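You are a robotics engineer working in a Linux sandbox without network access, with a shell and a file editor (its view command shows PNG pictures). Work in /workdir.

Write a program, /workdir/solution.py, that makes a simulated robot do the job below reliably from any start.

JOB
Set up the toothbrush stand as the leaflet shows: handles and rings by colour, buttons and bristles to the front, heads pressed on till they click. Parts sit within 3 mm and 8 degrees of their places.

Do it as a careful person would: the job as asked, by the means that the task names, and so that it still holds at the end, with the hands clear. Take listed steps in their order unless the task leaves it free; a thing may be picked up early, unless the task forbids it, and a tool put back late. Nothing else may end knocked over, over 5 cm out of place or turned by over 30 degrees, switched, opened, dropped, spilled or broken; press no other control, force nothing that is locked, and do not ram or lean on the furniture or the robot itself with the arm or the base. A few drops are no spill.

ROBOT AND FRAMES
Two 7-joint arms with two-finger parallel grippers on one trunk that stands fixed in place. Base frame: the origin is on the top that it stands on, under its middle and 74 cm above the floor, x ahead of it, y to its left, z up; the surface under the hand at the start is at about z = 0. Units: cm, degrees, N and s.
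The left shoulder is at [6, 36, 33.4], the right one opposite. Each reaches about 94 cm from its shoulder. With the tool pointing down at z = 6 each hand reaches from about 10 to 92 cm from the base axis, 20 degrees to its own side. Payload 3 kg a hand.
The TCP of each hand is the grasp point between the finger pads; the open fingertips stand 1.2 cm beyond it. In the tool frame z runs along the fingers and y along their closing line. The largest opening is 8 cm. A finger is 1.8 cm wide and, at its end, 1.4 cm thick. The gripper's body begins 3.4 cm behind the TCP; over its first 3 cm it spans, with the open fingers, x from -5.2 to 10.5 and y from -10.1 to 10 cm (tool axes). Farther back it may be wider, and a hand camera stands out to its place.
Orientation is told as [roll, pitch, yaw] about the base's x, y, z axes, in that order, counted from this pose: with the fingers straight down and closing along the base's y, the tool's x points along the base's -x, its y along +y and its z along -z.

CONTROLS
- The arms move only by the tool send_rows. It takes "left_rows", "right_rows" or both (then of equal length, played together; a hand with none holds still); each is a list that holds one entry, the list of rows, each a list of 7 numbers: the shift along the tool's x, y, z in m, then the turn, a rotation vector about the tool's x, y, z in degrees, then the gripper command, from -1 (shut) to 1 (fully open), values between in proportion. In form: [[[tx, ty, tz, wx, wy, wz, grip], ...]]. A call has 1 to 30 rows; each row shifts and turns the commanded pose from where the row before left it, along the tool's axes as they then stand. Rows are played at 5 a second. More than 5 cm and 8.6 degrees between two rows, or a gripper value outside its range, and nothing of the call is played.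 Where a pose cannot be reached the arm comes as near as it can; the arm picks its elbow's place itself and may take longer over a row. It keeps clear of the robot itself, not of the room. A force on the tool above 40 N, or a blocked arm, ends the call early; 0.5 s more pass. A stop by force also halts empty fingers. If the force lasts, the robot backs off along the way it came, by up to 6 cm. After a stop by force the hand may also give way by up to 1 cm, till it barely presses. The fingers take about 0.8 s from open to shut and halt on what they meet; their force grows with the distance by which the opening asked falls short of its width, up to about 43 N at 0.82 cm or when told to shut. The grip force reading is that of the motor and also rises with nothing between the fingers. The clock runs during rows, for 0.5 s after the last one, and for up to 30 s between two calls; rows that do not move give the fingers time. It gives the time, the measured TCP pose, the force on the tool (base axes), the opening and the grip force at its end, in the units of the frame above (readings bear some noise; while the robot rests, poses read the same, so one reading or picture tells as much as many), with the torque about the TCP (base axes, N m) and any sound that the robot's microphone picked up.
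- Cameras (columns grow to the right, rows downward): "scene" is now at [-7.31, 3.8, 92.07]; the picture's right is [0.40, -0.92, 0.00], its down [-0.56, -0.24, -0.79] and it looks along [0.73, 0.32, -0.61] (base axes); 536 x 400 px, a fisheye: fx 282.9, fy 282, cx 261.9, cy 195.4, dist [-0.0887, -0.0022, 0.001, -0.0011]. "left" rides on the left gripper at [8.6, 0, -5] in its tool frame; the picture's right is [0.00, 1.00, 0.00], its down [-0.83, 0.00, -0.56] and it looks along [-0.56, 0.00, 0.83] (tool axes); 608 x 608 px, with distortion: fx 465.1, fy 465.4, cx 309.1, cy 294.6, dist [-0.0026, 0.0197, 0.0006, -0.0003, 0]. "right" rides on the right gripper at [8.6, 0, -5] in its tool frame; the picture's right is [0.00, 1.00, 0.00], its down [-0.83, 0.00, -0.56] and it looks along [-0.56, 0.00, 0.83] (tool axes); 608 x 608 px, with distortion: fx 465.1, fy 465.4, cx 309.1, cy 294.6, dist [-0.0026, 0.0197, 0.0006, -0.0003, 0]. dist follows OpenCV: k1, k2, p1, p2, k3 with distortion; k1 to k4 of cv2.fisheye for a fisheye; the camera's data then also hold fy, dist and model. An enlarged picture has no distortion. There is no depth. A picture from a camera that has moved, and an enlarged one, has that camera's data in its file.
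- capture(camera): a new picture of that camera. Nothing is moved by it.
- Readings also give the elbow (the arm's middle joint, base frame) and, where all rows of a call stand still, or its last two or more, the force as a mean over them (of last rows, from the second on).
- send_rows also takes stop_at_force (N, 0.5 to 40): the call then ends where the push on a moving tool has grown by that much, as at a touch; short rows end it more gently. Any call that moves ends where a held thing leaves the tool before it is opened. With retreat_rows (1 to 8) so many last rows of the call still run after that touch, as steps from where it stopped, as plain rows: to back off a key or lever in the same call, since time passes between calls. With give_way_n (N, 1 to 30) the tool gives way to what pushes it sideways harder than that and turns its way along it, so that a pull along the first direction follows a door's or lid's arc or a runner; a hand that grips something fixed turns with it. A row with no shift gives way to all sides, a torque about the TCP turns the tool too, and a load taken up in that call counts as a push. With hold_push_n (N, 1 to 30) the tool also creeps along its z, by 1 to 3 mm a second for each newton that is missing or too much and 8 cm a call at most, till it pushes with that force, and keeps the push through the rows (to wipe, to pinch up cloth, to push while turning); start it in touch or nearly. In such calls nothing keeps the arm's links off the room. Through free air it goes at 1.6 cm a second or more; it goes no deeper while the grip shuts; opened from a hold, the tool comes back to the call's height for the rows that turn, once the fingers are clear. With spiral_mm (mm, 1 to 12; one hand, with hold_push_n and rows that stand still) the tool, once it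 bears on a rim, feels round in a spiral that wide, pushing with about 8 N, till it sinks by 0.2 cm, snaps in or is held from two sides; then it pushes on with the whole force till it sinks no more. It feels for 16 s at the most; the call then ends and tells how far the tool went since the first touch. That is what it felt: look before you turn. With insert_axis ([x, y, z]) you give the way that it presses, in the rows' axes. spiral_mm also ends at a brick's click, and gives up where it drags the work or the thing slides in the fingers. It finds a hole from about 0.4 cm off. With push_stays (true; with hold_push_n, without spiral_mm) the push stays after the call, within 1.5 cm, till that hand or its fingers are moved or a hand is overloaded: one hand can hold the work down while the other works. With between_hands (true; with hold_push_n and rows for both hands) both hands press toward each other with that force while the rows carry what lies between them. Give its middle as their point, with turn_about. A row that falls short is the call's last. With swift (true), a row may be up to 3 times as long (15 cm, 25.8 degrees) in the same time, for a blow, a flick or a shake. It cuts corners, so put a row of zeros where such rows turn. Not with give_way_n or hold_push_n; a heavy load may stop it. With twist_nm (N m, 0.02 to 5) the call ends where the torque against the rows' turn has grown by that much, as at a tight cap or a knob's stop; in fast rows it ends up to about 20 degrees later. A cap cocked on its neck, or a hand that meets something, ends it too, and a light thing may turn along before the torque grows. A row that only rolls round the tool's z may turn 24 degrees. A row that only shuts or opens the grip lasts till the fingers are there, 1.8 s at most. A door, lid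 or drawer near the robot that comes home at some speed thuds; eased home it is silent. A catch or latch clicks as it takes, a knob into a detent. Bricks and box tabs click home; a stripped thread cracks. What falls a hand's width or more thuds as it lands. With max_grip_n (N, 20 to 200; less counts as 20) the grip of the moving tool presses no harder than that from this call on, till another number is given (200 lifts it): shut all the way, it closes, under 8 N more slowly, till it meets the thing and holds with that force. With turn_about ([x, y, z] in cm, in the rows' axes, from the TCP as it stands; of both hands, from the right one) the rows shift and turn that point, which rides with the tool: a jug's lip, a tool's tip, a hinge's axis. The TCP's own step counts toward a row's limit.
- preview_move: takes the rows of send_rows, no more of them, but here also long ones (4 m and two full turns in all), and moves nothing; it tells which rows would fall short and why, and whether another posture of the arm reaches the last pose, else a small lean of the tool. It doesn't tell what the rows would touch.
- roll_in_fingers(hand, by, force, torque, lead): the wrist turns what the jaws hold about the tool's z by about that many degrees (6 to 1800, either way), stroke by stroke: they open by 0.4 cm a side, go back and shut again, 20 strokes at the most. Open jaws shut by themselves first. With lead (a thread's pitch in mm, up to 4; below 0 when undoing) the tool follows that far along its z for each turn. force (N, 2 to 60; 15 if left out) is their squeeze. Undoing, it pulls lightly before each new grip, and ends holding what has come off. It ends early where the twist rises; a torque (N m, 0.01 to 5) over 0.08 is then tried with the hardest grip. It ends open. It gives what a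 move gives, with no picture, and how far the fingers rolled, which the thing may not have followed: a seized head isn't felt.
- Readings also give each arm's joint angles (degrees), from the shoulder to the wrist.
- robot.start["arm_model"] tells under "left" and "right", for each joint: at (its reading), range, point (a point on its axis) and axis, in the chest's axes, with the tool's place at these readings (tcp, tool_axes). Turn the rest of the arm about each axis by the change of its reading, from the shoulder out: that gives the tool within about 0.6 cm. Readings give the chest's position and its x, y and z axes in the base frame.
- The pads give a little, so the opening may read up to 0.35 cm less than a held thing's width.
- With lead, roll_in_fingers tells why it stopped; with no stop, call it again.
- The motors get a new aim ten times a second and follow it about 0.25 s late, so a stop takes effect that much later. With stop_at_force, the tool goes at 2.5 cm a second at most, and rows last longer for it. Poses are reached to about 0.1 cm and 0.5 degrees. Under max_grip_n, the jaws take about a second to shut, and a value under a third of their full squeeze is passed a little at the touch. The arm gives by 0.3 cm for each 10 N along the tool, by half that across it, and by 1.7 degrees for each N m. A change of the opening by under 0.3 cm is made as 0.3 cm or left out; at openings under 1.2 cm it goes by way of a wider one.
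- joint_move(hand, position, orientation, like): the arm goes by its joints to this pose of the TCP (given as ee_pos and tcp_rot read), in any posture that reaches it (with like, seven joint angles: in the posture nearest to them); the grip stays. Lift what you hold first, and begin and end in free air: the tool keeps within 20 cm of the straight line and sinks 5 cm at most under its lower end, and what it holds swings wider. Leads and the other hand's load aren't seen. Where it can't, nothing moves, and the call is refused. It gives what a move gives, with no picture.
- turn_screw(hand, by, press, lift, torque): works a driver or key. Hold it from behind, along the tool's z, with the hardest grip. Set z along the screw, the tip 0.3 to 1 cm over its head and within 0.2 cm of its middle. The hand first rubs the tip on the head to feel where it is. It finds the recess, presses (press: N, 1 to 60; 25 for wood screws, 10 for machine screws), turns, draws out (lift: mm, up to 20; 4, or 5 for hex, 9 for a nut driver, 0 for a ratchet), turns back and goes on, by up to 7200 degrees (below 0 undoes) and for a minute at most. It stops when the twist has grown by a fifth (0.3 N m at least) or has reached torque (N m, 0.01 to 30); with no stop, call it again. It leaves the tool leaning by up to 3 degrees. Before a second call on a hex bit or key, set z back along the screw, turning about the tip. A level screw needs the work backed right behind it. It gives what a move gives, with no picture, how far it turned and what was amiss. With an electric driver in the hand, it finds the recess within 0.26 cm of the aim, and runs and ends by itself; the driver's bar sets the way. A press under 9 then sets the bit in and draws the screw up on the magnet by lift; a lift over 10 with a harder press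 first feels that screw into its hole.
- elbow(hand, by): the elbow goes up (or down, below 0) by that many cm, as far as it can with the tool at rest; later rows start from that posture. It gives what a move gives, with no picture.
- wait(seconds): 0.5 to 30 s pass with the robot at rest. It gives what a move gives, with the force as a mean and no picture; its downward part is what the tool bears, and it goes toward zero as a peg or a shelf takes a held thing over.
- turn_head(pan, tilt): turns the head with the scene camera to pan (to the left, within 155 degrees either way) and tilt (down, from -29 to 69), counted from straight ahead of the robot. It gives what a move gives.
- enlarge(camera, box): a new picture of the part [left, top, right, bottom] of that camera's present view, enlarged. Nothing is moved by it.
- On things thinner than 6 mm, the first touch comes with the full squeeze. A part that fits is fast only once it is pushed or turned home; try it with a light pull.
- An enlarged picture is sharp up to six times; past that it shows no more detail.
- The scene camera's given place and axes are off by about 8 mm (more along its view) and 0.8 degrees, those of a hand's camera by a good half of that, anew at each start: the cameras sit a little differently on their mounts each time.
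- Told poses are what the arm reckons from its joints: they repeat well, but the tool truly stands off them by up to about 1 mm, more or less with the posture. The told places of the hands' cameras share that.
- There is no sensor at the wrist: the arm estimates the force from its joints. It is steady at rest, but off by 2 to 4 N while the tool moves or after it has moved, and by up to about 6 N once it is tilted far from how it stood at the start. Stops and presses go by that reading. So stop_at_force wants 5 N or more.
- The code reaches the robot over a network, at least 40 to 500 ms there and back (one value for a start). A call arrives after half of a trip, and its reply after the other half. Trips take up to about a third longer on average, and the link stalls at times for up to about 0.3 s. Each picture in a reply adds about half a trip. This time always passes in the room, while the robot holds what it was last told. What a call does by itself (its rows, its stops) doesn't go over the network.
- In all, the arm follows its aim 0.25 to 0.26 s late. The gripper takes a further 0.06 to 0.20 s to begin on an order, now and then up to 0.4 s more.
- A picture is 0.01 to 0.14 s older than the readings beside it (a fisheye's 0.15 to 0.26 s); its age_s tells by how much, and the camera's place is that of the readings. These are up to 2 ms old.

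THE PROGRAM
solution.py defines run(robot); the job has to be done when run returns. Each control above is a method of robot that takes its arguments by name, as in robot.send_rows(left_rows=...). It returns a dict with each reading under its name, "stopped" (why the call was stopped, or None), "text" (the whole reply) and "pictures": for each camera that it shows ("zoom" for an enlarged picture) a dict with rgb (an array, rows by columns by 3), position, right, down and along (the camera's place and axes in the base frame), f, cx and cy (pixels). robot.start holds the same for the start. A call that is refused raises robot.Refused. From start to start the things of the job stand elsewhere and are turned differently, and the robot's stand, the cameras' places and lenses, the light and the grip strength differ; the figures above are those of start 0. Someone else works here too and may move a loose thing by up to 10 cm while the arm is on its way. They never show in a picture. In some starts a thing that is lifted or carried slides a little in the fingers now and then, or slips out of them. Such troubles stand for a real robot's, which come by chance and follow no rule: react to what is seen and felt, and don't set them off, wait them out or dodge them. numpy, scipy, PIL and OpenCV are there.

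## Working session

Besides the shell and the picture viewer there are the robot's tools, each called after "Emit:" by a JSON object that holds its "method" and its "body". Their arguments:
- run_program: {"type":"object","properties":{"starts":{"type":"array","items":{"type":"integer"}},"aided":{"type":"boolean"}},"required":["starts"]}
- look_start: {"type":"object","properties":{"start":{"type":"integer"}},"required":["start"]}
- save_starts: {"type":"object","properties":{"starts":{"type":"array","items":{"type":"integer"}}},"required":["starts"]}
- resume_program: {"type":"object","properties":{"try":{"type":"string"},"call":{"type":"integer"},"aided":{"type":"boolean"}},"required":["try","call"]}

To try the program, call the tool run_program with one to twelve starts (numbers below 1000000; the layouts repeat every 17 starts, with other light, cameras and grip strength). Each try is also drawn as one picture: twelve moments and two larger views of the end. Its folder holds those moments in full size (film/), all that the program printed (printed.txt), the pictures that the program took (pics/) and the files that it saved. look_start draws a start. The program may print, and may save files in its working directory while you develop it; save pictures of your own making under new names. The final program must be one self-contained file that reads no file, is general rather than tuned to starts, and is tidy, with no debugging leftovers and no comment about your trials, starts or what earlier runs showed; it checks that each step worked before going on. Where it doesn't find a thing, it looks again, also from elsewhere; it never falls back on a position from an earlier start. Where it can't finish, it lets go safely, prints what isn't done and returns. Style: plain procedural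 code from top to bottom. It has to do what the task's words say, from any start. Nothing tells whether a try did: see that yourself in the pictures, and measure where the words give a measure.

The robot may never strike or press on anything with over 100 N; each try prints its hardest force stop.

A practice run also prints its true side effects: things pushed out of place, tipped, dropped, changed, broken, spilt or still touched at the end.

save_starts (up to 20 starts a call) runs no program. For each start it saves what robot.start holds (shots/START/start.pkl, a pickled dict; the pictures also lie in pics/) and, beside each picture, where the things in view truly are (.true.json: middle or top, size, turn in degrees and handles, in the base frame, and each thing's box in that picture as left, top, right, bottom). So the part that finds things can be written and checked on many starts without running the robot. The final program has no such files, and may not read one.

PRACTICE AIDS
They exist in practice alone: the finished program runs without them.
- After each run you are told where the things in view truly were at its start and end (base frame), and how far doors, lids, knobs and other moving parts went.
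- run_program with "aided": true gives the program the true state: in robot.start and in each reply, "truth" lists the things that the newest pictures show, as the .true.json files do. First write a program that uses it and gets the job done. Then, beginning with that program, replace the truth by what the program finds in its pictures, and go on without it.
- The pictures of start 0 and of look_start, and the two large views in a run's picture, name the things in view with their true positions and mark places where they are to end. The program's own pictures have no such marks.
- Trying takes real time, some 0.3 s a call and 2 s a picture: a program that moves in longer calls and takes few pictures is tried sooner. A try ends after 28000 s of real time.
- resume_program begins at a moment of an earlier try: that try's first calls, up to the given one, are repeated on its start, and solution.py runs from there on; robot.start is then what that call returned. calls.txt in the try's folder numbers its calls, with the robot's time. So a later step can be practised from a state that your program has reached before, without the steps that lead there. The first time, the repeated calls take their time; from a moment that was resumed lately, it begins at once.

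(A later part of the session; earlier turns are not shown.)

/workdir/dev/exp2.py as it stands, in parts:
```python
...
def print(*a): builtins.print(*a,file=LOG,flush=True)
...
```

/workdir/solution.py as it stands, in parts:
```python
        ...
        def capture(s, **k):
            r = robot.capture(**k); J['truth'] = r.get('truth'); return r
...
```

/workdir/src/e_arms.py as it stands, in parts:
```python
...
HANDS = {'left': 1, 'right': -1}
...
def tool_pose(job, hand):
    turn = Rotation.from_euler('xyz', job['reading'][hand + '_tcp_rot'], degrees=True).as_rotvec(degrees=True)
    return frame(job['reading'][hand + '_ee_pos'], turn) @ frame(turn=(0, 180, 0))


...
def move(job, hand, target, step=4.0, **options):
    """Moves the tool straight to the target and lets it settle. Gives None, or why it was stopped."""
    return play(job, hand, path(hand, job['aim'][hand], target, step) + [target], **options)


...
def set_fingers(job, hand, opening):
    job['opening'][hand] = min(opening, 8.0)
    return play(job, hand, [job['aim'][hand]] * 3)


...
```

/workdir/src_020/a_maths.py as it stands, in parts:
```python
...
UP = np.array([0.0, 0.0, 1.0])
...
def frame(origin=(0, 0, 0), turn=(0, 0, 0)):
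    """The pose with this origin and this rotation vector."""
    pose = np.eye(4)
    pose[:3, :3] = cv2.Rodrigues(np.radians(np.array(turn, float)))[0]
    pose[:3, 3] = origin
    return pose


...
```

```bash
cd /workdir && sed -n 258,270p src/c_vision.py; cat src/d_find.py; python dev/heads.py 022; python dev/heads.py 021
```

```text
                slopes.append((((places[1:] - places[0]) * normals).sum(2).T / 0.01)[found])
                gaps.append(distance[found])
        slopes, gaps, step = np.vstack(slopes), np.concatenate(gaps), np.zeros(6)
        for _ in range(6):
            weighted = slopes.T * 0.5 / (1 + ((gaps - slopes @ step) / (0.35 * reach)) ** 2)
            step = np.linalg.solve(weighted @ slopes + np.diag(1 / np.square(sigma)),
                                   weighted @ gaps - delta / np.square(sigma))
        delta = delta + step
    return changes_of(delta[None], pivot)[0] @ expected


def shifts_of(offsets):
    changes = np.tile(np.eye(4), (len(offsets), 1, 1))
    changes[:, :offsets.shape[1], 3] = offsets
    return changes


def pixel_size(view, point):
    return length(view['camera'][:3, 3] - point) / view['lens'][0, 0]


def find_stand(view, near, half):
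    """The stand's pose within half of a point, from the rims of its round sockets, and its rating."""
    step = 2.0 * pixel_size(view, near)
    axis, margin = span(half + 13, step), int(13 / step)
    offsets = shifts_of(grid(axis, axis))
    slack = np.ones((2 * int(0.4 / step) + 1,) * 2, np.uint8)
    maps = []
    for name, (centre, z, inner, outer) in SOCKETS.items():
        if name != 'floss':
            rim = shape(z, outer, edges=[circle(z, inner)[::2], circle(z, outer)[1::2]])
            found = np.concatenate([rate([view], rim, frame(near), part) for part in np.array_split(offsets, 8)])
            maps.append((centre, cv2.dilate(found.reshape(len(axis), -1).astype(np.float32), slack)))
    best, count = (-1, None), len(axis) - 2 * margin
    for yaw in range(0, 360, 2):
        total = 0
        for centre, found in maps:
            row, column = margin + np.round(carry(frame(turn=UP * yaw), (*centre, 0))[:2] / step).astype(int)
            total = total + found[row:row + count, column:column + count]
        total = cv2.blur(total, (3, 3))
        row, column = np.unravel_index(total.argmax(), total.shape)
        if total.max() > best[0]:
            best = total.max(), frame(near + (axis[margin + row], axis[margin + column], 0), UP * yaw)
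    poses = []
    for height in span(1.2, 0.6):
        ray = view['camera'][:3, 3] - best[1][:3, 3]
        pose = climb([view], SHAPES['stand'], moved(best[1], ray / ray[2] * height), (0.4, 0.4, 0.3, 0, 0, 1.5))
        poses.append(fit([view], SHAPES['stand'], pose, pose, (1, 1, 1, 1, 1, 2)))
    ratings = [rate([view], SHAPES['stand'], pose)[0] for pose in poses]
    return poses[int(np.argmax(ratings))], max(ratings)


def calibrate(views, poses):
    """The camera's true place on its mount, and the stand's pose, from the stand's pose in each view."""
    corners = np.array([(*centre, z) for centre, z, _, _ in SOCKETS.values()])
    seen = [project(view, carry(pose, corners)) for view, pose in zip(views, poses)]
    shown = [sample(view['flow'], places[None])[0, :, 2] for view, places in zip(views, seen)]

    def misses(values):
        mount, stand = frame(values[:3], values[3:6]), frame(values[6:9], UP * values[9])
        return np.concatenate([((pixels(view, carry(inverse(view['told'] @ mount) @ stand, corners)) - places)
                                * weight[:, None]).ravel() for view, places, weight in zip(views, seen, shown)])

    start = np.r_[np.zeros(6), poses[0][:3, 3], heading(poses[0][:3, 0])]
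    values = least_squares(lambda v: np.r_[misses(v), v[:6] * 2], start, loss='soft_l1').x
    return frame(values[:3], values[3:6]), frame(values[6:9], UP * values[9]), float(np.std(misses(values)))


def sweep(views, model, attitudes, middles, half=2.0):
    """The best pose in each square round the middles, for each attitude: a list of (rating, pose), best first."""
    found = []
    rough = shifts_of(grid(span(half, 0.5), span(half, 0.5)))
    for middle in middles:
        useful = showing(views, model, moved(attitudes[0], middle))
        if not useful:
            continue
        step = 2.2 * min(pixel_size(view, middle) for view in useful)
        for attitude in attitudes:
            pose = moved(attitude, middle)
            changes = shifts_of(grid(span(half, step), span(half, step)))
            if len(model['colours']):
                coloured = rough[evidence(useful, model, pose, rough, stride=3)[1] > 0.3, :2, 3]
                if not len(coloured):
                    continue
                changes = changes[(abs(changes[:, None, :2, 3] - coloured).max(2) < 0.5).any(1)]
            ratings = rate(useful, model, pose, changes, stride=3)
            found.append((ratings.max(), changes[ratings.argmax()] @ pose))
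    return sorted(found, key=lambda entry: -entry[0])


def shows(view, point, margin=0):
    column, row = project(view, np.asarray(point, float))
    height, width = view['flow'].shape[:2]
    return margin < column < width - margin and margin < row < height - margin


def showing(views, model, pose):
    """The views that show all of the thing from nearby."""
    ends = carry(pose, [(0, 0, 0), (0, 0, model['height'])])
    return [view for view in views
            if all(shows(view, end, 12) for end in ends) and length(view['camera'][:2, 3] - ends[0, :2]) < 42]


def white_balance(views, stand):
    """The gains that give the stand's plate its usual tint."""
    points = carry(stand, grid([-0.1], (-8, -2, 2.5, 8.5), [0]))
    colours = np.vstack([sample(view['tone'], project(view, points)[None])[0] - 25 for view in views])
    plate = np.median(colours[colours.min(1) > 0], axis=0)
    return PLATE_TINT * plate.mean() / plate


def locate(views, model, expected, tight, loose, pivot=None, others=(), doubt=0.01):
    """The model's pose and rating: within the tight spread of the expected pose, unless the loose one fits better."""
    pivot, results = frame(expected[:3, 3]) if pivot is None else pivot, []
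    for spread, rounds in ((np.array(tight), 4), (np.array(loose), 7)):
        pose = climb(views, model, expected, 2 * spread, pivot, others, rounds, 4 * doubt)
        pose = fit(views, model, pose, expected, spread, pivot, others)
        results.append((pose, rate(views, model, pose, others=others)[0]))
    margin = 0.05 + doubt * ((difference(pose, expected, pivot) / loose) ** 2).sum()
    return results[int(results[1][1] > results[0][1] + margin)]


def find_slide(view, model, pose):
    """How far a thing has sunk from the pose, told by those of its edges that sinking moves in the picture."""
    slides, scores = np.arange(-0.16, 2.7, 0.04), []
    for slide in slides:
        points, normals = visible_edges(view, model, moved(pose, -UP * slide))
        places = project(view, points)
        weights = (unit(project(view, points - 0.1 * UP) - places) * normals).sum(1) ** 2
        flow = sample(flow_for(view, model), places[None])[0]
        scores.append(weights @ agreement(flow, normals) / (weights @ flow[:, 2] + 2) - 0.15 * (slide > 0.2))
    slide = slides[np.argmax(scores)]
    return slide if slide > 0.2 else 0.0


def find_button(views, colour, pose, others):
    """How far a handle is turned from the pose: to where its white marks show, else to a side that is unseen."""
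    angles = span(177, 3)
    normals = np.array([direction(angle) for angle in angles])
    points = carry(pose, [1.38 * normals + z * UP for z in (10.6, 9.1, 7.95, 6.5)])
    score = -abs(angles) / 1000
    for view in views:
        eye, places = view['camera'][:3, 3], project(view, points)
        unhidden = in_sight(points.reshape(-1, 3), eye, others).reshape(4, -1)
        seen = (unhidden * sample(view['flow'], places)[..., 2]).min(0)
        seen *= np.clip((normals @ unit(carry(inverse(pose), eye) * (1, 1, 0)) - 0.4) / 0.25, 0, 1)
        hue, saturation = view['hsv'][..., 0], view['hsv'][..., 1]
        above, button, between, stripe = sample(saturation * np.cos(np.radians(hue - HUES[colour][0])), places)
        paler = np.clip((np.minimum(above, between) - button) / 0.2, 0, 1) + np.clip((between - stripe) / 0.3, 0, 1)
        score += sum(np.roll(seen * (paler - 0.7), shift) for shift in range(-3, 4)) / 7
    return angles[score.argmax()]


def lettering(views, pose):
    """How much busier the floss case looks where its name is printed than at that height from its other end."""
    total = 0
    for view in views:
        squarely = unit(carry(inverse(pose), view['camera'][:3, 3]))[0]
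        bands = [grid([0.8 * np.sign(squarely)], span(1.4, 0.1), z + span(0.3, 0.1)) for z in (3.3, 1.2)]
        name, blank = length(sample(view['flow'], project(view, carry(pose, bands)))[..., :2]).mean(1)
        total += (name - blank) * (abs(squarely) > 0.3) / len(views)
    return total


def best_turn(views, model, pose, coarse, fine, others, doubt=0.0):
    """The pose turned about its axis by the sum of a coarse and a fine angle that fits best; doubt holds it back."""
    changes = changes_of(np.outer(fine, (0, 0, 0, 0, 0, 1)), pose)
    ratings = np.concatenate([rate(views, model, pose @ frame(turn=UP * angle), changes, others) for angle in coarse])
    angles = grid(coarse, fine).sum(1)
    return pose @ frame(turn=UP * angles[np.argmax(ratings - doubt * np.minimum(abs(angles) / 20, 1))])


022_start320 
  red head: FAKE 0.8/-8.1 
  red head: held[H3 b-1 z23.3] held[H3 b-2 z23.4] {0.19 F5.6} look[H3 b-2 z19.9] m-0 {0.03 F-0.9} pre[H3 b-2 z19.9] {P-0.94 F26.6 snap} m-0 check[H3 b-1 z19.0] 
  green head: FAKE 0.6/-7.0 held[H-2] held[H-2] {0.4 F-1.5 STOP} look[H-2] m6 
  green head: look[H-2] m6 {0.01 F1.2} pre[H-2] held[H-8 z13.4] {0.07 F2.3} look[H-8] m-0 {0.01 F1.5} pre[H-8] {P-1.07 F25.7 snap} m1 check[H-8] 
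  blue head: tilt35 held[H-1] {0.31 F6.8} look[H-1] m-1 {-0.32 F1.3} pre[H-1] {P-1.23 F30.0} {P-0.01 F28.7} m-0 check[H1]
022_start321 
  red head: held[H-1 b0 z23.3] {0.36 F8.9} look[H-1 b0 z20.1] m0 {-0.2 F4.4} pre[H-1 b0 z20.1] {P-1.39 F25.8 snap} m1 check[H-1 b0 z19.0] 
  green head: FAKE 0.6/-7.6 held[H0] held[H0] {0.35 F2.2 STOP} look[H0] m6 
  green head: look[H0] m7 {0.08 F1.9} pre[H0] held[H-7 z13.2] {0.15 F4.2} look[H-7] m-0 {0.02 F1.4} pre[H-7] {P-1.23 F26.6 snap} m-0 check[H-7] 
  blue head: tilt35 FAKE 0.0/-8.3 held[H0] {0.89 F4.5 STOP} held[H0] {0.84 F3.8 STOP} held[H0] {0.87 F3.2 STOP} held[H0] {0.7 F3.7 STOP} held[H0] {0.87 F2.9 STOP} held[H0] {0.9 F3.5 STOP} held[H0] {0.86 F3.5 STOP} held[H0] {0.24 F9.2} look[H0] m11 
  blue head: look[H0] m8 {0.04 F2.0} pre[H0] held[H-8 z13.3] {1.93 F-0.2 STOP} held[H-9 z13.9] {1.9 F0.5 STOP} held[H-9 z13.9] {1.93 F1.0 STOP} held[H-9 z13.8] {1.9 F0.2 STOP} held[H-9 z13.9] {1.9 F1.3 STOP} held[H-9 z13.9] {1.9 F0.5 STOP} held[H-9 z13.9] {1.95 F0.6 STOP} held[H-9 z13.8] {1.93 F1.3 STOP} 
  blue head:
022_start322 
  red head: FAKE 0.0/-4.6 
  red head: held[H0 b1 z23.3] {0.34 F1.7 STOP} look[H0 b1 z20.1] m2 {0.15 F3.3} pre[H0 b1 z20.1] {P-1.01 F26.3 snap} m-0 check[H0 b1 z19.0] 
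  green head: FAKE 0.4/-7.1 held[H0] {0.3 F7.4} look[H0] m7 
  green head: look[H0] m8 {0.09 F0.7} pre[H0] held[H-8 z13.4] {0.07 F-0.4} look[H-8] m-0 {0.1 F0.3} pre[H-8] {P-1.17 F25.4 snap} m-0 check[H-8] 
  blue head: tilt35 held[H-2] {0.22 F-1.4 STOP} look[H-2] m-1 {0.06 F0.7} pre[H-2] {P-0.98 F29.8 snap} m191 check[H0]
022_start323 
  red head: held[H0 b-2 z23.4] {0.3 F-1.1 STOP} look[H0 b-2 z20.0] m-3 {0.09 F0.3} pre[H0 b-2 z20.0] {P-0.97 F26.2 snap} m-2 check[H0 b-2 z19.0] 
  green head: held[H1] {0.28 F1.7 STOP} look[H1] m0 {0.01 F0.8} pre[H1] {P-1.15 F28.6 snap} m-0 check[H1] 
  blue head: tilt25 FAKE 0.4/-8.2 held[H0] held[H0] {0.19 F6.4} look[H0] m1 {0.01 F0.2} pre[H0] {P-0.92 F28.4 snap} m10 check[H1]
022_start330 
  red head: FAKE 0.0/4.5 held[H1 b-5 z23.4] {0.27 F1.0 STOP} look[H1 b-5 z20.0] m-4 
  red head: look[H1 b-5 z20.0] m-4 {0.05 F2.4} pre[H1 b-5 z20.0] held[H4 z13.3 b-1 z23.5] {0.19 F4.4} look[H4 b-1 z20.0] m-2 {0.13 F1.9} pre[H4 b-1 z20.0] {P-0.95 F26.8 snap} m-1 check[H5 b-2 z19.0] 
  green head: tilt15 FAKE 0.8/-5.3 held[H2] held[H2] {0.24 F6.4} look[H2] m1 {-0.15 F2.1} pre[H2] {P-1.27 F27.8 snap} m4 check[H2] 
  blue head: tilt25 held[H1] {0.09 F6.7} look[H1] m0 {-0.01 F1.5} pre[H1] {P-1.06 F30.7 snap} m-0 check[H1]
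022_start333 
  red head: held[H0 b0 z23.4] {0.27 F4.9} look[H0 b-1 z20.0] m-1 {-0.2 F-0.7} pre[H0 b-1 z20.0] {P-1.27 F25.7 snap} m-1 check[H0 b-1 z19.0] 
  green head: held[H0] {0.21 F5.7} look[H0] m-2 {-0.22 F1.4} pre[H0] {P-1.35 F28.3 snap} m-0 check[H0] 
  blue head: FAKE 0.0/8.6 held[H0] {0.21 F4.3} look[H0] m-8 
  blue head: look[H0] m-8 {0.0 F0.6} pre[H0] held[H8 z13.2] {0.2 F4.1} look[H8] m1 {0.11 F0.8} pre[H8] {P-1.11 F26.2 snap} m-0 check[H8]
021_start300 
  red head: held[H1 b-2 z22.9] {1.14 F-1.6 STOP} {P-1.12 F28.6 snap} m-2 check[H1 b-2 z19.0] 
  green head: held[H1] {1.08 F-4.1 STOP} {P-1.08 F25.0 snap} m-1 check[H1] 
  blue head: tilt25 held[H1] {0.59 F-2.9 STOP} {P-0.58 F30.3 snap} m1 check[H1]
021_start301 
  red head: held[H1 b-1 z22.9] {1.16 F-2.4 STOP} {P-1.16 F26.8 snap} m-0 check[H1 b-1 z19.0] 
  green head: tilt15 held[H1] {0.61 F0.3 STOP} {P-0.57 F27.9 snap} m-0 check[H2] 
  blue head: held[H1] {0.58 F-1.5 STOP} {P-0.75 F26.6 snap} m-1 check[H2]
021_start302 
  red head: held[H1 b-6 z22.8] {0.69 F0.3 STOP} {P-0.66 F28.0 snap} m-7 check[H1 b-7 z19.0] 
  green head: held[H2] {0.54 F-0.3 STOP} {P-0.61 F27.3 snap} m-2 check[H2] 
  blue head: tilt25 held[H1] {1.1 F-0.9 STOP} {P-1.15 F28.5 snap} m1 check[H1]
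021_start303 
  red head: held[H-1 b0 z22.8] {0.55 F-1.2 STOP} {P-0.71 F26.4 snap} m2 check[H-1 b1 z19.0] 
  green head: held[H-1] {0.53 F-1.6 STOP} {P-0.67 F26.8 snap} m-0 check[H-1] 
  blue head: tilt35 held[H-2] {0.56 F3.0 STOP} {P-0.64 F32.0 snap} m-1 check[H-4]
021_start304 
  red head: held[H-1 b0 z22.8] {1.07 F-3.4 STOP} {P-1.07 F26.8 snap} m1 check[H-1 b0 z19.0] 
  green head: held[H-1] {0.55 F-2.1 STOP} {P-0.56 F25.2 snap} m-0 check[H-1] 
  blue head: tilt25 held[H-1] {0.52 F-1.2 STOP} {P-0.53 F28.9 snap} m3 check[H0]
021_start305 
  red head: held[H-1 b0 z22.7] {1.15 F-0.7 STOP} {P-1.14 F27.7 snap} m1 check[H-1 b0 z19.0] 
  green head: held[H-1] {0.5 F0.5 STOP} {P-0.58 F26.0 snap} m-0 check[H-2] 
  blue head: tilt35 held[H-3] {1.75 F1.0 STOP} held[H-3] {1.72 F4.0 STOP} held[H-3] {1.74 F0.4 STOP} held[H-3] {0.52 F3.2 STOP} {P-0.55 F31.4 snap} m1 check[H-2]
021_start307 
  red head: held[H1] {0.6 F0.7 STOP} {P-0.68 F27.1 snap} m-2 check[H1] 
  green head: held[H2 b-1 z23.0] {0.61 F-0.7 STOP} {P-0.65 F26.9 snap} m0 check[H2 b-1 z19.0] 
  blue head: tilt25 held[H1] {1.04 F-0.6 STOP} {P-1.08 F31.1 snap} m0 check[H0]
021_start309 
  red head: held[H1] {1.16 F-0.6 STOP} {P-1.11 F25.2 snap} m-1 check[H1] 
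  green head: held[H3 b-3 z22.9] {0.64 F-1.0 STOP} {P-0.6 F27.6 snap} m-1 check[H3 b-3 z19.0] 
  blue head: tilt25 held[H2] {0.94 F-2.4 STOP} {P-0.88 F28.4 snap} m-0 check[H1]
021_start311 
  red head: held[H1] {0.61 F-2.9 STOP} {P-0.68 F26.7 snap} m-0 check[H1] 
  green head: held[H1 b-1 z22.9] {0.47 F-2.5 STOP} {P-0.66 F26.8 snap} m-1 check[H1 b-1 z19.0] 
  blue head: tilt25 held[H1] {0.51 F1.4 STOP} {P-0.65 F28.4 snap} m0 check[H1]
021_start313 
  red head: held[H1 b0 z22.9] {0.67 F-1.0 STOP} {P-0.64 F25.4 snap} m-0 check[H1 b0 z19.0] 
  green head: tilt15 held[H1] {0.85 F-2.1 STOP} {P-0.86 F27.9 snap} m1 check[H1] 
  blue head: tilt25 held[H2] {0.48 F-0.4 STOP} {P-0.54 F28.7 snap} m-0 check[H1]
021_start315 
  red head: held[H1] {0.61 F1.0 STOP} {P-0.64 F26.2 snap} m-0 check[H2] 
  green head: held[H2] {0.52 F-1.6 STOP} {P-0.57 F25.8 snap} m-1 check[H2] 
  blue head: held[H7 b-2 z22.9] {0.6 F-0.9 STOP} {P-0.61 F26.6 snap} m-0 check[H7 b-2 z19.0]
021_start316 
  red head: held[H1 b-1 z22.9] {1.63 F1.2 STOP} held[H1 b-1 z22.9] {1.1 F-0.3 STOP} {P-1.15 F27.1 snap} m-0 check[H1 b-1 z19.0] 
  green head: held[H1] {0.56 F1.3 STOP} {P-0.58 F28.2 snap} m-1 check[H1] 
  blue head: held[H1] {0.62 F1.4 STOP} {P-0.56 F27.0 snap} m0 check[H1]
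```

View /workdir/start0/pics/000_scene.png

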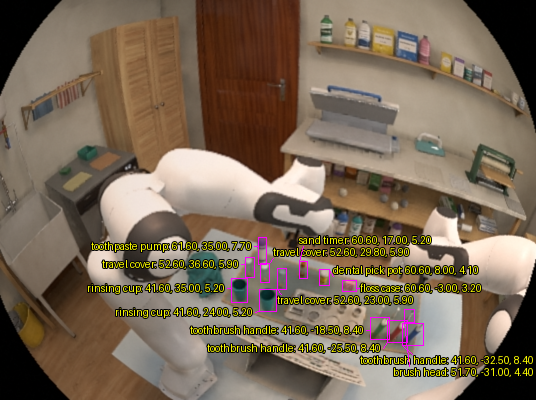

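```bash
cd /workdir && ls runs/022_start330 | head; grep -n -A32 "== red head" runs/022_start330/log.txt | head -60 | cut -c1-230; head -3 runs/022_start330/calls.txt | cut -c1-200; cat dev/exp2.py | head -40
```

```text
calls.txt
film
film.png
log.txt
looks.pkl
pics
printed.txt
solution.py
174: 633.6 == red head 
175- 633.6   plan ('right', 'side', 0, 'tilt', 0, 'at', [0.0, 0.0, 3.9], ('turn', 0)) 2.6s
176- 633.6   FAKE slide 0.0 turn 4.5
177- 646.3   look#73 [51.61, -41.03, 0.84] y-0.1 l0.1 0.60 | T [-0.0, 0.0, 0.1] y90.0 l0
178- 646.3   front 0 -> [51.61, -41.03, 0.84] y0.8 l0.1
179- 651.6     mv r [51.6, -41.03, 4.74] err [-0.04, 0.0, 0.0] F [-0.5, -0.5, 2.1] w 3.19 [-16, 21, 8, 144, -10, 16, -184] ['stop_at_force']  
180- 651.6   pre#74 [0.0, -0.03, 0.01] 0.59
181- 656.4   pick True w 1.11
182- 662.3   held#75 [0.06, 0.03, 0.02] [-0.5, 0.2, 0.0] 0.53 w 1.11  | T [-0.0, 0.1, 0.1] y85.0 l0
183- 662.3   seat [48.71, -19.1, 15.46] y-0.1 l0.2 0.76 hy 0.1
184- 667.0     mv r [48.65, -19.08, 20.18] err [0.06, -0.02, 0.27] F [0.3, -1.0, 1.0] w 1.11 [-4, -4, 25, 144, 4, 40, -161] ['stop_at_force'] stopped in row 7 (right hand): the force on the tool changed by as much as was asked; th
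185- 670.8   look#76 [48.71, -19.06, 16.39] y-0.1 l0.1 0.57 | T [0.1, 0.1, 0.2] y85.0 l1
186- 670.8   front 0 -> [48.71, -19.06, 16.39] y-4.3 l0.1
187- 670.8   pressed False
188: 670.8 == red head AGAIN
189- 670.8   plan ('right', 'side', 0, 'tilt', 0, 'at', [0.0, 0.0, 3.9], ('turn', 0)) 2.6s
190- 680.6   look#77 [48.73, -19.07, 16.4] y-4.3 l0.1 0.64 | T [0.0, 0.1, 0.1] y85.0 l1
191- 680.6   front 0 -> [48.74, -19.07, 16.4] y-3.8 l0.1
192- 685.9     mv r [48.74, -19.07, 20.3] err [-0.02, 0.03, 0.05] F [-0.4, -0.4, 2.4] w 3.21 [-3, -4, 25, 144, 3, 39, -157] ['stop_at_force']  
193- 685.9   pre#78 [-0.01, 0.01, 0.05] 0.67
194- 690.6   pick True w 1.11
195- 691.9   held#79 [0.03, 0.03, 0.01] [-0.3, 0.1, 0.0] 0.49 w 1.11  | T [-0.0, 0.1, 0.1] y89.0 l1
196- 691.9   seat [48.71, -19.1, 15.46] y-0.1 l0.2 0.32 hy 0.1
197- 696.6     mv r [48.68, -19.08, 20.16] err [-0.01, 0.0, 0.19] F [0.2, -0.1, 4.4] w 1.11 [-2, -4, 24, 144, 3, 39, -161] ['stop_at_force']  
198- 700.3   look#80 [48.71, -19.01, 16.36] y-0.1 l0.1 0.62 | T [0.1, 0.1, 0.2] y89.0 l1
199- 700.3   front 0 -> [48.71, -19.0, 16.36] y-2.3 l0.1
200- 704.4     mv r [48.72, -19.01, 20.26] err [-0.07, 0.04, 0.13] F [-0.2, -0.4, 1.9] w 2.41 [-1, -4, 23, 144, 2, 40, -160] ['stop_at_force']  
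201- 704.4   pre#80 [0.01, 0.1, 0.11] 0.62
202- 709.9     mv r [48.72, -19.01, 20.26] err [0.2, 0.11, -0.95] F [-3.1, -1.4, 26.8] w 1.11 [-2, -2, 23, 144, 1, 37, -159] ['hold_push_n']  snap
203- 715.8   pressed True
204- 715.8   LOSE red head 0.62
205- 715.8   front 0 -> [48.77, -19.04, 15.44] y-1.1 l0.1
206- 715.8   check#81 True [0.07, 0.06, -0.01] yaw -1.1 lean 0.1 0.63 | T [-0.1, 0.0, 0.1] y88.0 l0
207- 715.8 == green head 
208- 715.8   plan ('right', 'side', 0, 'tilt', 15, 'at', [0.0, 0.0, 3.9], ('turn', 0)) 2.6s
209- 715.8   FAKE slide 0.8 turn -5.3
210- 724.9     mv r [51.61, -34.58, 17.1] err [-0.38, -0.1, -0.22] F [-0.8, 0.4, 0.9] w 3.22 [-10, 7, 11, 134, 1, 55, -174] []  
211- 726.4     mv r [51.61, -34.58, 10.03] err [-0.43, -0.07, -0.21] F [-2.6, 0.4, 0.8] w 3.22 [-9, 16, 10, 135, -2, 45, -173] []  
212- 727.7   look#82 [51.62, -34.56, 0.84] y0.3 l0.1 0.60
213- 727.7   front 0 -> [51.62, -34.56, 0.84] y3.2 l0.1
214- 732.6     mv r [51.61, -34.56, 5.57] err [-0.01, 0.0, -0.09] F [-1.2, 0.0, 2.9] w 3.22 [-9, 22, 10, 134, -5, 39, -173] ['stop_at_force']  
215- 732.6   pre#83 [0.01, 0.0, 0.0] 0.63
216- 737.2   pick True w 0.97
217- 743.6   SLIDE 0.72
218- 743.6   held#84 [0.21, -0.01, 0.72] [0.6, 0.0, -0.0] 0.40 w 0.97 
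219- 743.6   seat [48.75, -13.05, 15.44] y-0.1 l0.1 0.73 hy 0.1
220- 745.7   held#85 [0.22, 0.01, 0.71] [1.3, 0.1, -0.0] 0.48 w 0.97 
1 1.3 s send_rows
2 5.8 s send_rows
3 7.7 s send_rows
import sys,builtins
LOG=open('log.txt','w')
def print(*a): builtins.print(*a,file=LOG,flush=True)
def things(r):
    t=r.get('truth',[]);return t['things'] if isinstance(t,dict) else t
def near(r,name,p):
    L=[t for t in things(r) if name in t['name'] and 'centre' in t]
    return min(L,key=lambda t:np.linalg.norm(np.array(t['centre'])-p)) if L else None
def run(robot):
    init(robot);S.quiet=True
    O=np.array([46.1,2.02]);Z=0
    H=dict(cup=8.5,floss=4.6,pump=13.6,pot=6.4,timer=8.6,handle=15,ring=.8,head=6.9,cover=10)
    def cap(h,name,p,tag):
        r=robot.capture(camera=h);t=near(r,name,p)
        if t is None: print('   ',tag,'NOT SEEN');return None
        d=np.array(t['centre'])-p
        print('   ',tag,np.round(d,2).tolist(),t['yaw'],t['tilt'],'<<<<<<' if np.linalg.norm(d)>.33 or t['tilt']>2 else '');return t
    def sync(h): S.cmd[h]=(pose(S.last,h)[0],S.cmd[h][1])
    def job(h,name,src,dst,z0,z1,g,w,depth,safe,tilt=0,press=False):
        o=[0,-tilt,180 if h=='right' else -179.99]
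        src=np.array(src,float);dst=O+dst
        print('==',name,S.last['clock'])
        go(h,[*S.cmd[h][0][:2],safe+g]);go(h,[*src,safe+g],o,w=min(8,w+2),hold=2);sync(h)
        go(h,[*src,z0+g+Z+3.5]);go(h,[*src,z0+g+Z],step=1,hold=1,stop_at_force=8)
        t=cap(h,name,[*src,z0+H[name]/2],'pre')
        if t is not None and np.linalg.norm(np.array(t['centre'][:2])-src)>.35 and t['tilt']<10:
            src=np.array(t['centre'][:2]);go(h,[*S.cmd[h][0][:2],safe+g]);go(h,[*src,safe+g]);go(h,[*src,z0+g+Z+3.5]);go(h,[*src,z0+g+Z],step=1,hold=1,stop_at_force=8)
        go(h,None,w=0,hold=2,max_grip_n=200,tag='grip')
        go(h,[*src,z0+g+Z+3],step=1);go(h,[*src,safe+g],step=3)
        go(h,[*dst,safe+g],step=3,hold=2);sync(h);go(h,[*dst,z1+depth+g+Z+1],step=2,hold=1,tag='hover')
        t=cap(h,name,pose(S.last,h)[0]+[0,0,H[name]/2-g],'held')
        if press:
            go(h,[*dst,z1+g+Z+.3],step=.3,stop_at_force=7,tag='down')
            go(h,None,hold=14,hold_push_n=28,tag='press');sync(h)
        else: go(h,[*dst,z1+g+Z],step=.3,stop_at_force=7,tag='down')
        go(h,None,w=min(8,w+1.2),hold=2)
        go(h,S.cmd[h][0]+[0,0,4],step=1.5)
    go('right',[55,-35,35],[0,0,90]);go('right',[55,-35,35],[0,0,180])
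    go('left',[55,25,35],[0,0,-90]);go('left',[55,25,35],[0,0,-179.99])
    job('left','cup',[41.6,24],[-3.6,-10.5],.9,2.3,7.4,5.6,.8,12)
```

```bash
cd /workdir && awk '$2>655 && $2<672' runs/022_start330/calls.txt; cat > dev/exp3.py <<'EOF'


import builtins
LOG=open('log.txt','w')
def log(*a): builtins.print(*a,file=LOG,flush=True)
def run(robot):
    job = dict(robot=robot, reading=robot.start, heard='', hand='right', mount={}, balance={})
    job['aim'] = {hand: tool_pose(job, hand) for hand in HANDS}
    job['opening'] = dict(left=8.0, right=0)
    h='right'
    def cap(tag):
        r=robot.capture(camera=h); t=r['truth']; t=t['things'] if isinstance(t,dict) else t
        o=[(x['name'][-6:],x['centre'],x['yaw'],x['tilt']) for x in t if 'centre' in x and ('head' in x['name'] or 'handle' in x['name']) and np.hypot(x['centre'][0]-48.7,x['centre'][1]+19.1)<2]
        R=job['reading']
        log(tag,R[h+'_ee_pos'],R[h+'_tcp_rot'],'F',R[h+'_force'],'w',R[h+'_grip_width'],o,job['heard'])
    cap('start')
    top=job['aim'][h].copy(); top[:2,3]=48.65,-19.08
    def at(z,turn=0):
        p=top.copy(); p[2,3]=15.46+3.9+z
        return p@frame(turn=UP*turn)
    a=0
    for z in (1.6,1.45,1.3,1.2):
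        move(job,h,at(2.8,a),1.0); move(job,h,at(z,a),0.35,stop_at_force=7); cap('down %.2f'%z)
        set_fingers(job,h,2.45); cap('  open')
        move(job,h,at(z+3,a),1.0); cap('  up')
        move(job,h,at(1.2,a),1.0); set_fingers(job,h,0); cap('  regrip')
        a=8-a
        move(job,h,at(1.2,a),1.0); cap('  turned')
        move(job,h,at(2.0,a),0.3); cap('  lifted .8')
EOF
cat src/a_maths.py src/b_shapes.py src/c_vision.py src/d_find.py src/e_arms.py dev/exp3.py > solution.py
```

```text
372 656.4 s send_rows
373 657.7 s send_rows
374 661.0 s send_rows
375 662.3 s send_rows
376 662.7 s capture
377 664.6 s send_rows
378 667.0 s send_rows
379 668.7 s send_rows
380 670.8 s send_rows
381 671.2 s capture
```

Emit:
{"method": "resume_program", "body": {"try": "022_start330", "call": 376, "aided": true}}

```text
start 330: the program ran to its end; ended at 733 s after 57 calls; force stops 0; side effects: brush stand head0 is still touched; picture: runs/023_start330/film.png
truly, at the start (base frame, cm): toothbrush handle middle [41.6, -35.5, 8.4], turned 90.0 degrees; marker ring middle [60.1, -28.0, 1.3], turned 90.0 degrees; travel cover middle [52.6, 13.0, 5.9], turned 90.0 degrees; toothbrush handle middle [41.6, -28.5, 8.4], turned 90.0 degrees; marker ring middle [60.1, -41.0, 1.3], turned 90.0 degrees; travel cover middle [52.6, 19.8, 5.9], turned 90.0 degrees; toothbrush handle middle [41.6, -42.5, 8.4], turned 90.0 degrees; marker ring middle [60.1, -34.5, 1.3], turned 90.0 degrees; travel cover middle [52.6, 26.6, 5.9], turned 90.0 degrees; rinsing cup middle [41.6, 14.0, 5.2], turned 90.0 degrees; rinsing cup middle [41.6, 25.0, 5.2], turned 90.0 degrees; toothpaste pump middle [61.6, 25.0, 7.7], turned 90.0 degrees; sand timer middle [60.6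, 7.0, 5.2], turned 90.0 degrees; dental pick pot middle [60.6, -2.0, 4.1], turned 90.0 degrees; floss case middle [60.6, -13.0, 3.2], turned 90.0 degrees; brush head middle [51.7, -41.0, 4.4], turned 90.0 degrees
truly, at the end (base frame, cm): toothbrush handle middle [48.7, -19.0, 9.8], turned 91.0 degrees; marker ring middle [48.7, -19.0, 15.1], turned 91.0 degrees; travel cover middle [52.6, 13.0, 5.9], turned 90.0 degrees; toothbrush handle middle [48.8, -13.0, 9.8], turned 92.0 degrees; marker ring middle [48.7, -12.9, 15.1], turned 120.0 degrees; travel cover middle [52.6, 19.8, 5.9], turned 90.0 degrees; toothbrush handle middle [48.7, -7.0, 9.8], turned 91.0 degrees; travel cover middle [52.6, 26.6, 5.9], turned 90.0 degrees; rinsing cup middle [42.6, -18.5, 6.6], turned 105.0 degrees; rinsing cup middle [42.4, -11.0, 6.6], turned 105.0 degrees; toothpaste pump middle [42.5, -3.8, 9.1], turned 90.0 degrees; sand timer middle [48.7, -1.6, 6.6], turned 135.0 degrees; dental pick pot middle [48.7, 3.4, 5.5], turned 90.0 degrees; floss case middle [42.4, 2.9, 4.6], turned 90.0 degrees; brush head middle [48.8, -19.1, 21.2], turned 83.0 degrees; brush head middle [51.7, -34.5, 4.4], turned 90.0 degrees
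```

```bash
cd /workdir; cut -c1-330 runs/023_start330/log.txt
```

```text
start [48.72, -19.13, 23.74] [-0.1, 0.1, -180.0] F [-0.6, -2.6, 0.5] w 1.11 [('handle', [48.7, -19.0, 9.8], 91.0, 0), ('h head', [48.9, -19.1, 23.4], 85.0, 0)] 
down 1.60 [48.63, -19.07, 20.92] [-0.1, 0.1, -180.0] F [-0.3, -1.1, 3.0] w 1.11 [('handle', [48.7, -19.0, 9.8], 91.0, 0), ('h head', [48.8, -19.0, 20.6], 85.0, 0)] 
  open [48.63, -19.07, 20.92] [-0.1, 0.1, -180.0] F [-0.3, -1.0, 3.0] w 2.41 [('handle', [48.7, -19.0, 9.8], 91.0, 0), ('h head', [48.8, -19.0, 20.4], 85.0, 0)] 
  up [48.61, -19.03, 23.96] [-0.1, 0.1, -180.0] F [-0.4, -1.3, -0.8] w 2.41 [('handle', [48.7, -19.0, 9.8], 91.0, 0), ('h head', [48.8, -19.0, 20.4], 85.0, 0)] 
  regrip [48.6, -19.03, 20.51] [-0.1, 0.1, -180.0] F [-0.6, -0.7, 2.4] w 1.16 [('handle', [48.7, -19.0, 9.8], 91.0, 0), ('h head', [48.8, -18.9, 20.4], 85.0, 2)] 
  turned [48.6, -19.08, 20.51] [-0.1, 0.1, 172.1] F [0.4, -1.1, 2.6] w 1.16 [('handle', [48.7, -19.0, 9.8], 91.0, 0), ('h head', [48.8, -19.0, 20.4], 77.0, 2)] 
  lifted .8 [48.58, -19.08, 21.33] [-0.1, 0.1, 171.7] F [-1.6, -0.2, 0.2] w 1.16 [('handle', [48.7, -19.0, 9.8], 91.0, 0), ('h head', [48.7, -19.0, 21.2], 76.0, 2)] 
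down 1.45 [48.63, -19.06, 20.82] [-0.1, 0.1, 171.6] F [-0.6, -0.5, 2.5] w 1.16 [('handle', [48.7, -19.0, 9.8], 91.0, 0), ('h head', [48.8, -19.0, 20.7], 76.0, 2)] 
  open [48.63, -19.06, 20.82] [-0.1, 0.1, 171.6] F [-0.7, -0.4, 2.5] w 2.46 [('handle', [48.7, -19.0, 9.8], 91.0, 0), ('h head', [48.8, -19.1, 20.4], 75.0, 2)] 
  up [48.6, -19.11, 23.81] [-0.1, 0.1, 171.6] F [-0.7, 0.2, -0.1] w 2.46 [('handle', [48.7, -19.0, 9.8], 91.0, 0), ('h head', [48.8, -19.1, 20.4], 75.0, 2)] 
  regrip [48.59, -19.06, 20.56] [-0.1, 0.1, 171.7] F [-0.6, -0.9, 1.6] w 1.16 [('handle', [48.7, -19.0, 9.8], 91.0, 0), ('h head', [48.8, -19.1, 20.4], 76.0, 2)] 
  turned [48.6, -19.08, 20.56] [-0.1, 0.1, 179.7] F [-1.0, -0.6, 2.2] w 1.16 [('handle', [48.7, -19.0, 9.8], 91.0, 0), ('h head', [48.8, -19.1, 20.4], 84.0, 2)] 
  lifted .8 [48.61, -19.11, 21.33] [-0.1, 0.1, 179.7] F [0.4, 0.0, 0.4] w 1.16 [('handle', [48.7, -19.0, 9.8], 91.0, 0), ('h head', [48.8, -19.1, 21.1], 83.0, 2)] 
down 1.30 [48.58, -19.02, 20.66] [-0.1, 0.1, 179.7] F [-0.6, -1.3, 2.5] w 1.17 [('handle', [48.7, -19.0, 9.8], 91.0, 0), ('h head', [48.8, -19.0, 20.5], 83.0, 2)] 
  open [48.58, -19.03, 20.67] [-0.1, 0.1, 179.7] F [-0.7, -1.2, 2.8] w 2.47 [('handle', [48.7, -19.0, 9.8], 91.0, 0), ('h head', [48.8, -19.0, 20.4], 83.0, 1)] 
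  up [48.63, -19.1, 23.72] [-0.1, 0.1, 179.7] F [-0.2, -0.1, 0.8] w 2.47 [('handle', [48.7, -19.0, 9.8], 91.0, 0), ('h head', [48.8, -19.0, 20.4], 83.0, 1)] 
  regrip [48.63, -19.04, 20.55] [-0.1, 0.1, 179.7] F [-1.1, 0.3, 1.9] w 1.16 [('handle', [48.7, -19.0, 9.8], 91.0, 0), ('h head', [48.8, -19.0, 20.4], 83.0, 1)] 
  turned [48.64, -19.06, 20.55] [-0.1, 0.1, 172.0] F [-1.3, -0.2, 1.9] w 1.18 [('handle', [48.7, -19.0, 9.8], 91.0, 0), ('h head', [48.8, -19.1, 20.4], 76.0, 1)] 
  lifted .8 [48.61, -19.09, 21.39] [-0.1, 0.1, 172.0] F [-0.1, 0.1, -1.2] w 1.18 [('handle', [48.7, -19.0, 9.8], 91.0, 0), ('h head', [48.8, -19.1, 21.2], 76.0, 1)] 
down 1.20 [48.61, -19.07, 20.56] [-0.1, 0.1, 172.0] F [-0.2, -1.0, 2.1] w 1.18 [('handle', [48.7, -19.0, 9.8], 91.0, 0), ('h head', [48.8, -19.1, 20.4], 76.0, 1)] 
  open [48.61, -19.07, 20.58] [-0.1, 0.1, 172.0] F [-0.3, -1.0, 2.1] w 2.48 [('handle', [48.7, -19.0, 9.8], 91.0, 0), ('h head', [48.8, -19.1, 20.4], 76.0, 1)] 
  up [48.67, -19.07, 23.59] [-0.1, 0.1, 172.0] F [-0.3, -1.0, -0.6] w 2.48 [('handle', [48.7, -19.0, 9.8], 91.0, 0), ('h head', [48.8, -19.1, 20.4], 76.0, 1)] 
  regrip [48.59, -19.07, 20.59] [-0.1, 0.1, 172.0] F [-0.7, -0.9, 1.9] w 1.16 [('handle', [48.7, -19.0, 9.8], 91.0, 0), ('h head', [48.8, -19.1, 20.4], 76.0, 2)] 
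  turned [48.6, -19.08, 20.59] [-0.1, 0.1, 179.5] F [-0.4, -0.3, 2.3] w 1.16 [('handle', [48.7, -19.0, 9.8], 91.0, 0), ('h head', [48.8, -19.1, 20.4], 83.0, 2)] 
  lifted .8 [48.59, -19.09, 21.38] [-0.1, 0.1, 179.5] F [-1.0, 0.0, 0.6] w 1.16 [('handle', [48.7, -19.0, 9.8], 91.0, 0), ('h head', [48.8, -19.1, 21.2], 83.0, 2)] 
```

```bash
cd /workdir && cat dev/mkhandles.py dev/thandle.py; ls runs/022_start323/pics | head -5; ls runs/022_start323/pics | wc -l; grep -A22 "== blue head" runs/022_start323/log.txt | cut -c1-200
```

```text
exec(open('/workdir/dev/off.py').read())
import re
D=[]
for d in sorted(glob.glob('/workdir/runs/0[12][0-9]_*')):
    if not os.path.exists(d+'/looks.pkl'): continue
    L=pickle.load(open(d+'/looks.pkl','rb'));cur=None
    for l in open(d+'/log.txt'):
        m=re.search(r' == (.*?) (AGAIN)?$',l)
        if m: cur=m.group(1)
        m=re.search(r'(look|check)#(\d+).*\| T \[(.*)\] y(\S+) l(\S+)',l)
        if m and cur and 'handle' in cur and '<<<' not in l and float(m.group(5))<3:
            n=int(m.group(2));r=L[n-1];T=r['truth']['things'] if isinstance(r['truth'],dict) else r['truth']
            if r['tool'][2,3]>21 or n>=len(L): continue
            t=min((t for t in T if 'handle' in t['name']),key=lambda t:length(np.array(t['centre'])[:2]-r['tool'][:2,3]))
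            D.append((d,n,cur,frame(np.array(t['centre'])-7.5*UP,UP*(t['yaw']-90))))
pickle.dump(D,open('/workdir/dev/handles.pkl','wb'));print(len(D))
exec(open('/workdir/dev/off.py').read())
import multiprocessing as mp
cv2.setNumThreads(1)
if len(sys.argv)>1: exec(open(sys.argv[1]).read())
def one(a):
    d,n,name,T=a;v,r=runlooks(d)(n);job=job_of(r);p=part_of(job,name);p['pose']=None
    P=locate([v],p['model'],T,(.12,.12,.06,.4,.4,.01),(.3,.3,.5,3,3,.01),others=solids(job,p))[0]
    E=[heading((inverse(T)@facing(job,p,[v],P@frame(turn=UP*k)))[:3,0]) for k in (-14,-6,0,6,14)]
    return heading(carry(inverse(T),v['camera'][:3,3])),E,d[-12:],n,name
if __name__=='__main__':
    with mp.Pool(2) as P: R=P.map(one,pickle.load(open('/workdir/dev/handles.pkl','rb')))
    for lo,hi in ((0,20),(20,38),(38,50),(50,70),(70,181)):
        E=np.array([np.sign(a)*np.array(e) for a,e,*_ in R if lo<=abs(a)<hi])
        if len(E): print(lo,hi,len(E),'median %.1f sd %.1f  >4: %d of %d  max %.1f'%(np.median(E),1.48*np.median(abs(E-np.median(E))),(abs(E)>4).sum(),E.size,abs(E).max()))
    for a,e,d,n,name in R:
        if abs(np.array(e)).max()>4.5 and abs(a)<52: print(d,n,name,round(a),np.round(e,1))
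000_left.json
000_left.png
000_right.json
000_right.png
000_scene.json
226
 751.4 == blue head 
 762.6   STRAIGHTEN right [-13.0, 8.0, 52.0, 126.0, -9.0, 49.0, -136.0] -> [30.0, -3.0, 7.0, 112.0, 1.0, 71.0, -46.0]
 762.6   plan ('right', 'side', 0, 'tilt', 25, 'at', [0.0, 0.0, 3.9], ('turn', 0)) 2.4s
 762.6   FAKE slide 0.4 turn -8.2
 771.6   look#87 [51.62, -17.89, 0.82] y-0.2 l0.1 0.58
 771.6   front 0 -> [51.62, -17.89, 0.82] y-0.3 l0.1
 776.6     mv r [51.61, -17.89, 5.08] err [0.08, 0.02, -0.02] F [-0.6, 0.8, -0.4] w 3.26 [20, 30, -1, 121, 14, 53, -164] ['stop_at_force']  
 776.6   pre#88 [0.01, 0.02, -0.01] 0.67
 781.2   pick True w 1.1
 787.8   SLIDE 0.28
 787.8   held#89 [0.12, -0.01, 0.26] [-0.2, -0.0, 0.0] 0.46 w 1.1 
 787.8   seat [48.68, 3.13, 15.46] y-0.0 l0.0 0.70 hy 0.2
 789.9   held#90 [0.13, -0.01, 0.27] [-0.2, -0.0, 0.0] 0.48 w 1.1 
 789.9   seat [48.69, 3.12, 15.45] y-0.0 l0.1 0.69 hy 0.2
 794.5     mv r [48.69, 3.1, 20.45] err [-0.01, 0.08, 0.19] F [-0.4, 0.6, 6.4] w 1.1 [33, 25, 6, 102, 13, 74, -148] ['stop_at_force']  
 798.6   look#91 [48.59, 3.12, 16.28] y-0.0 l1.8 0.49
 798.6   front 0 -> [48.59, 3.12, 16.28] y0.7 l1.8
 802.6     mv r [48.59, 3.12, 20.18] err [-0.06, 0.05, 0.01] F [0.6, 1.2, 0.2] w 2.5 [32, 25, 7, 102, 13, 73, -147] ['stop_at_force']  
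 802.6   pre#91 [-0.1, 0.0, 0.03] 0.49
 808.1     mv r [48.59, 3.12, 20.18] err [-0.72, 0.16, -0.92] F [1.4, 1.3, 28.4] w 1.21 [32, 24, 7, 105, 12, 71, -147] ['hold_push_n']  snap
 813.9     mv r [47.62, 3.16, 24.63] err [-0.15, -0.12, -0.48] F [-0.2, 0.2, -1.2] w 2.41 [31, 20, 8, 103, 13, 77, -146] []  
 813.9   pressed True
 813.9   LOSE blue head 0.49
```

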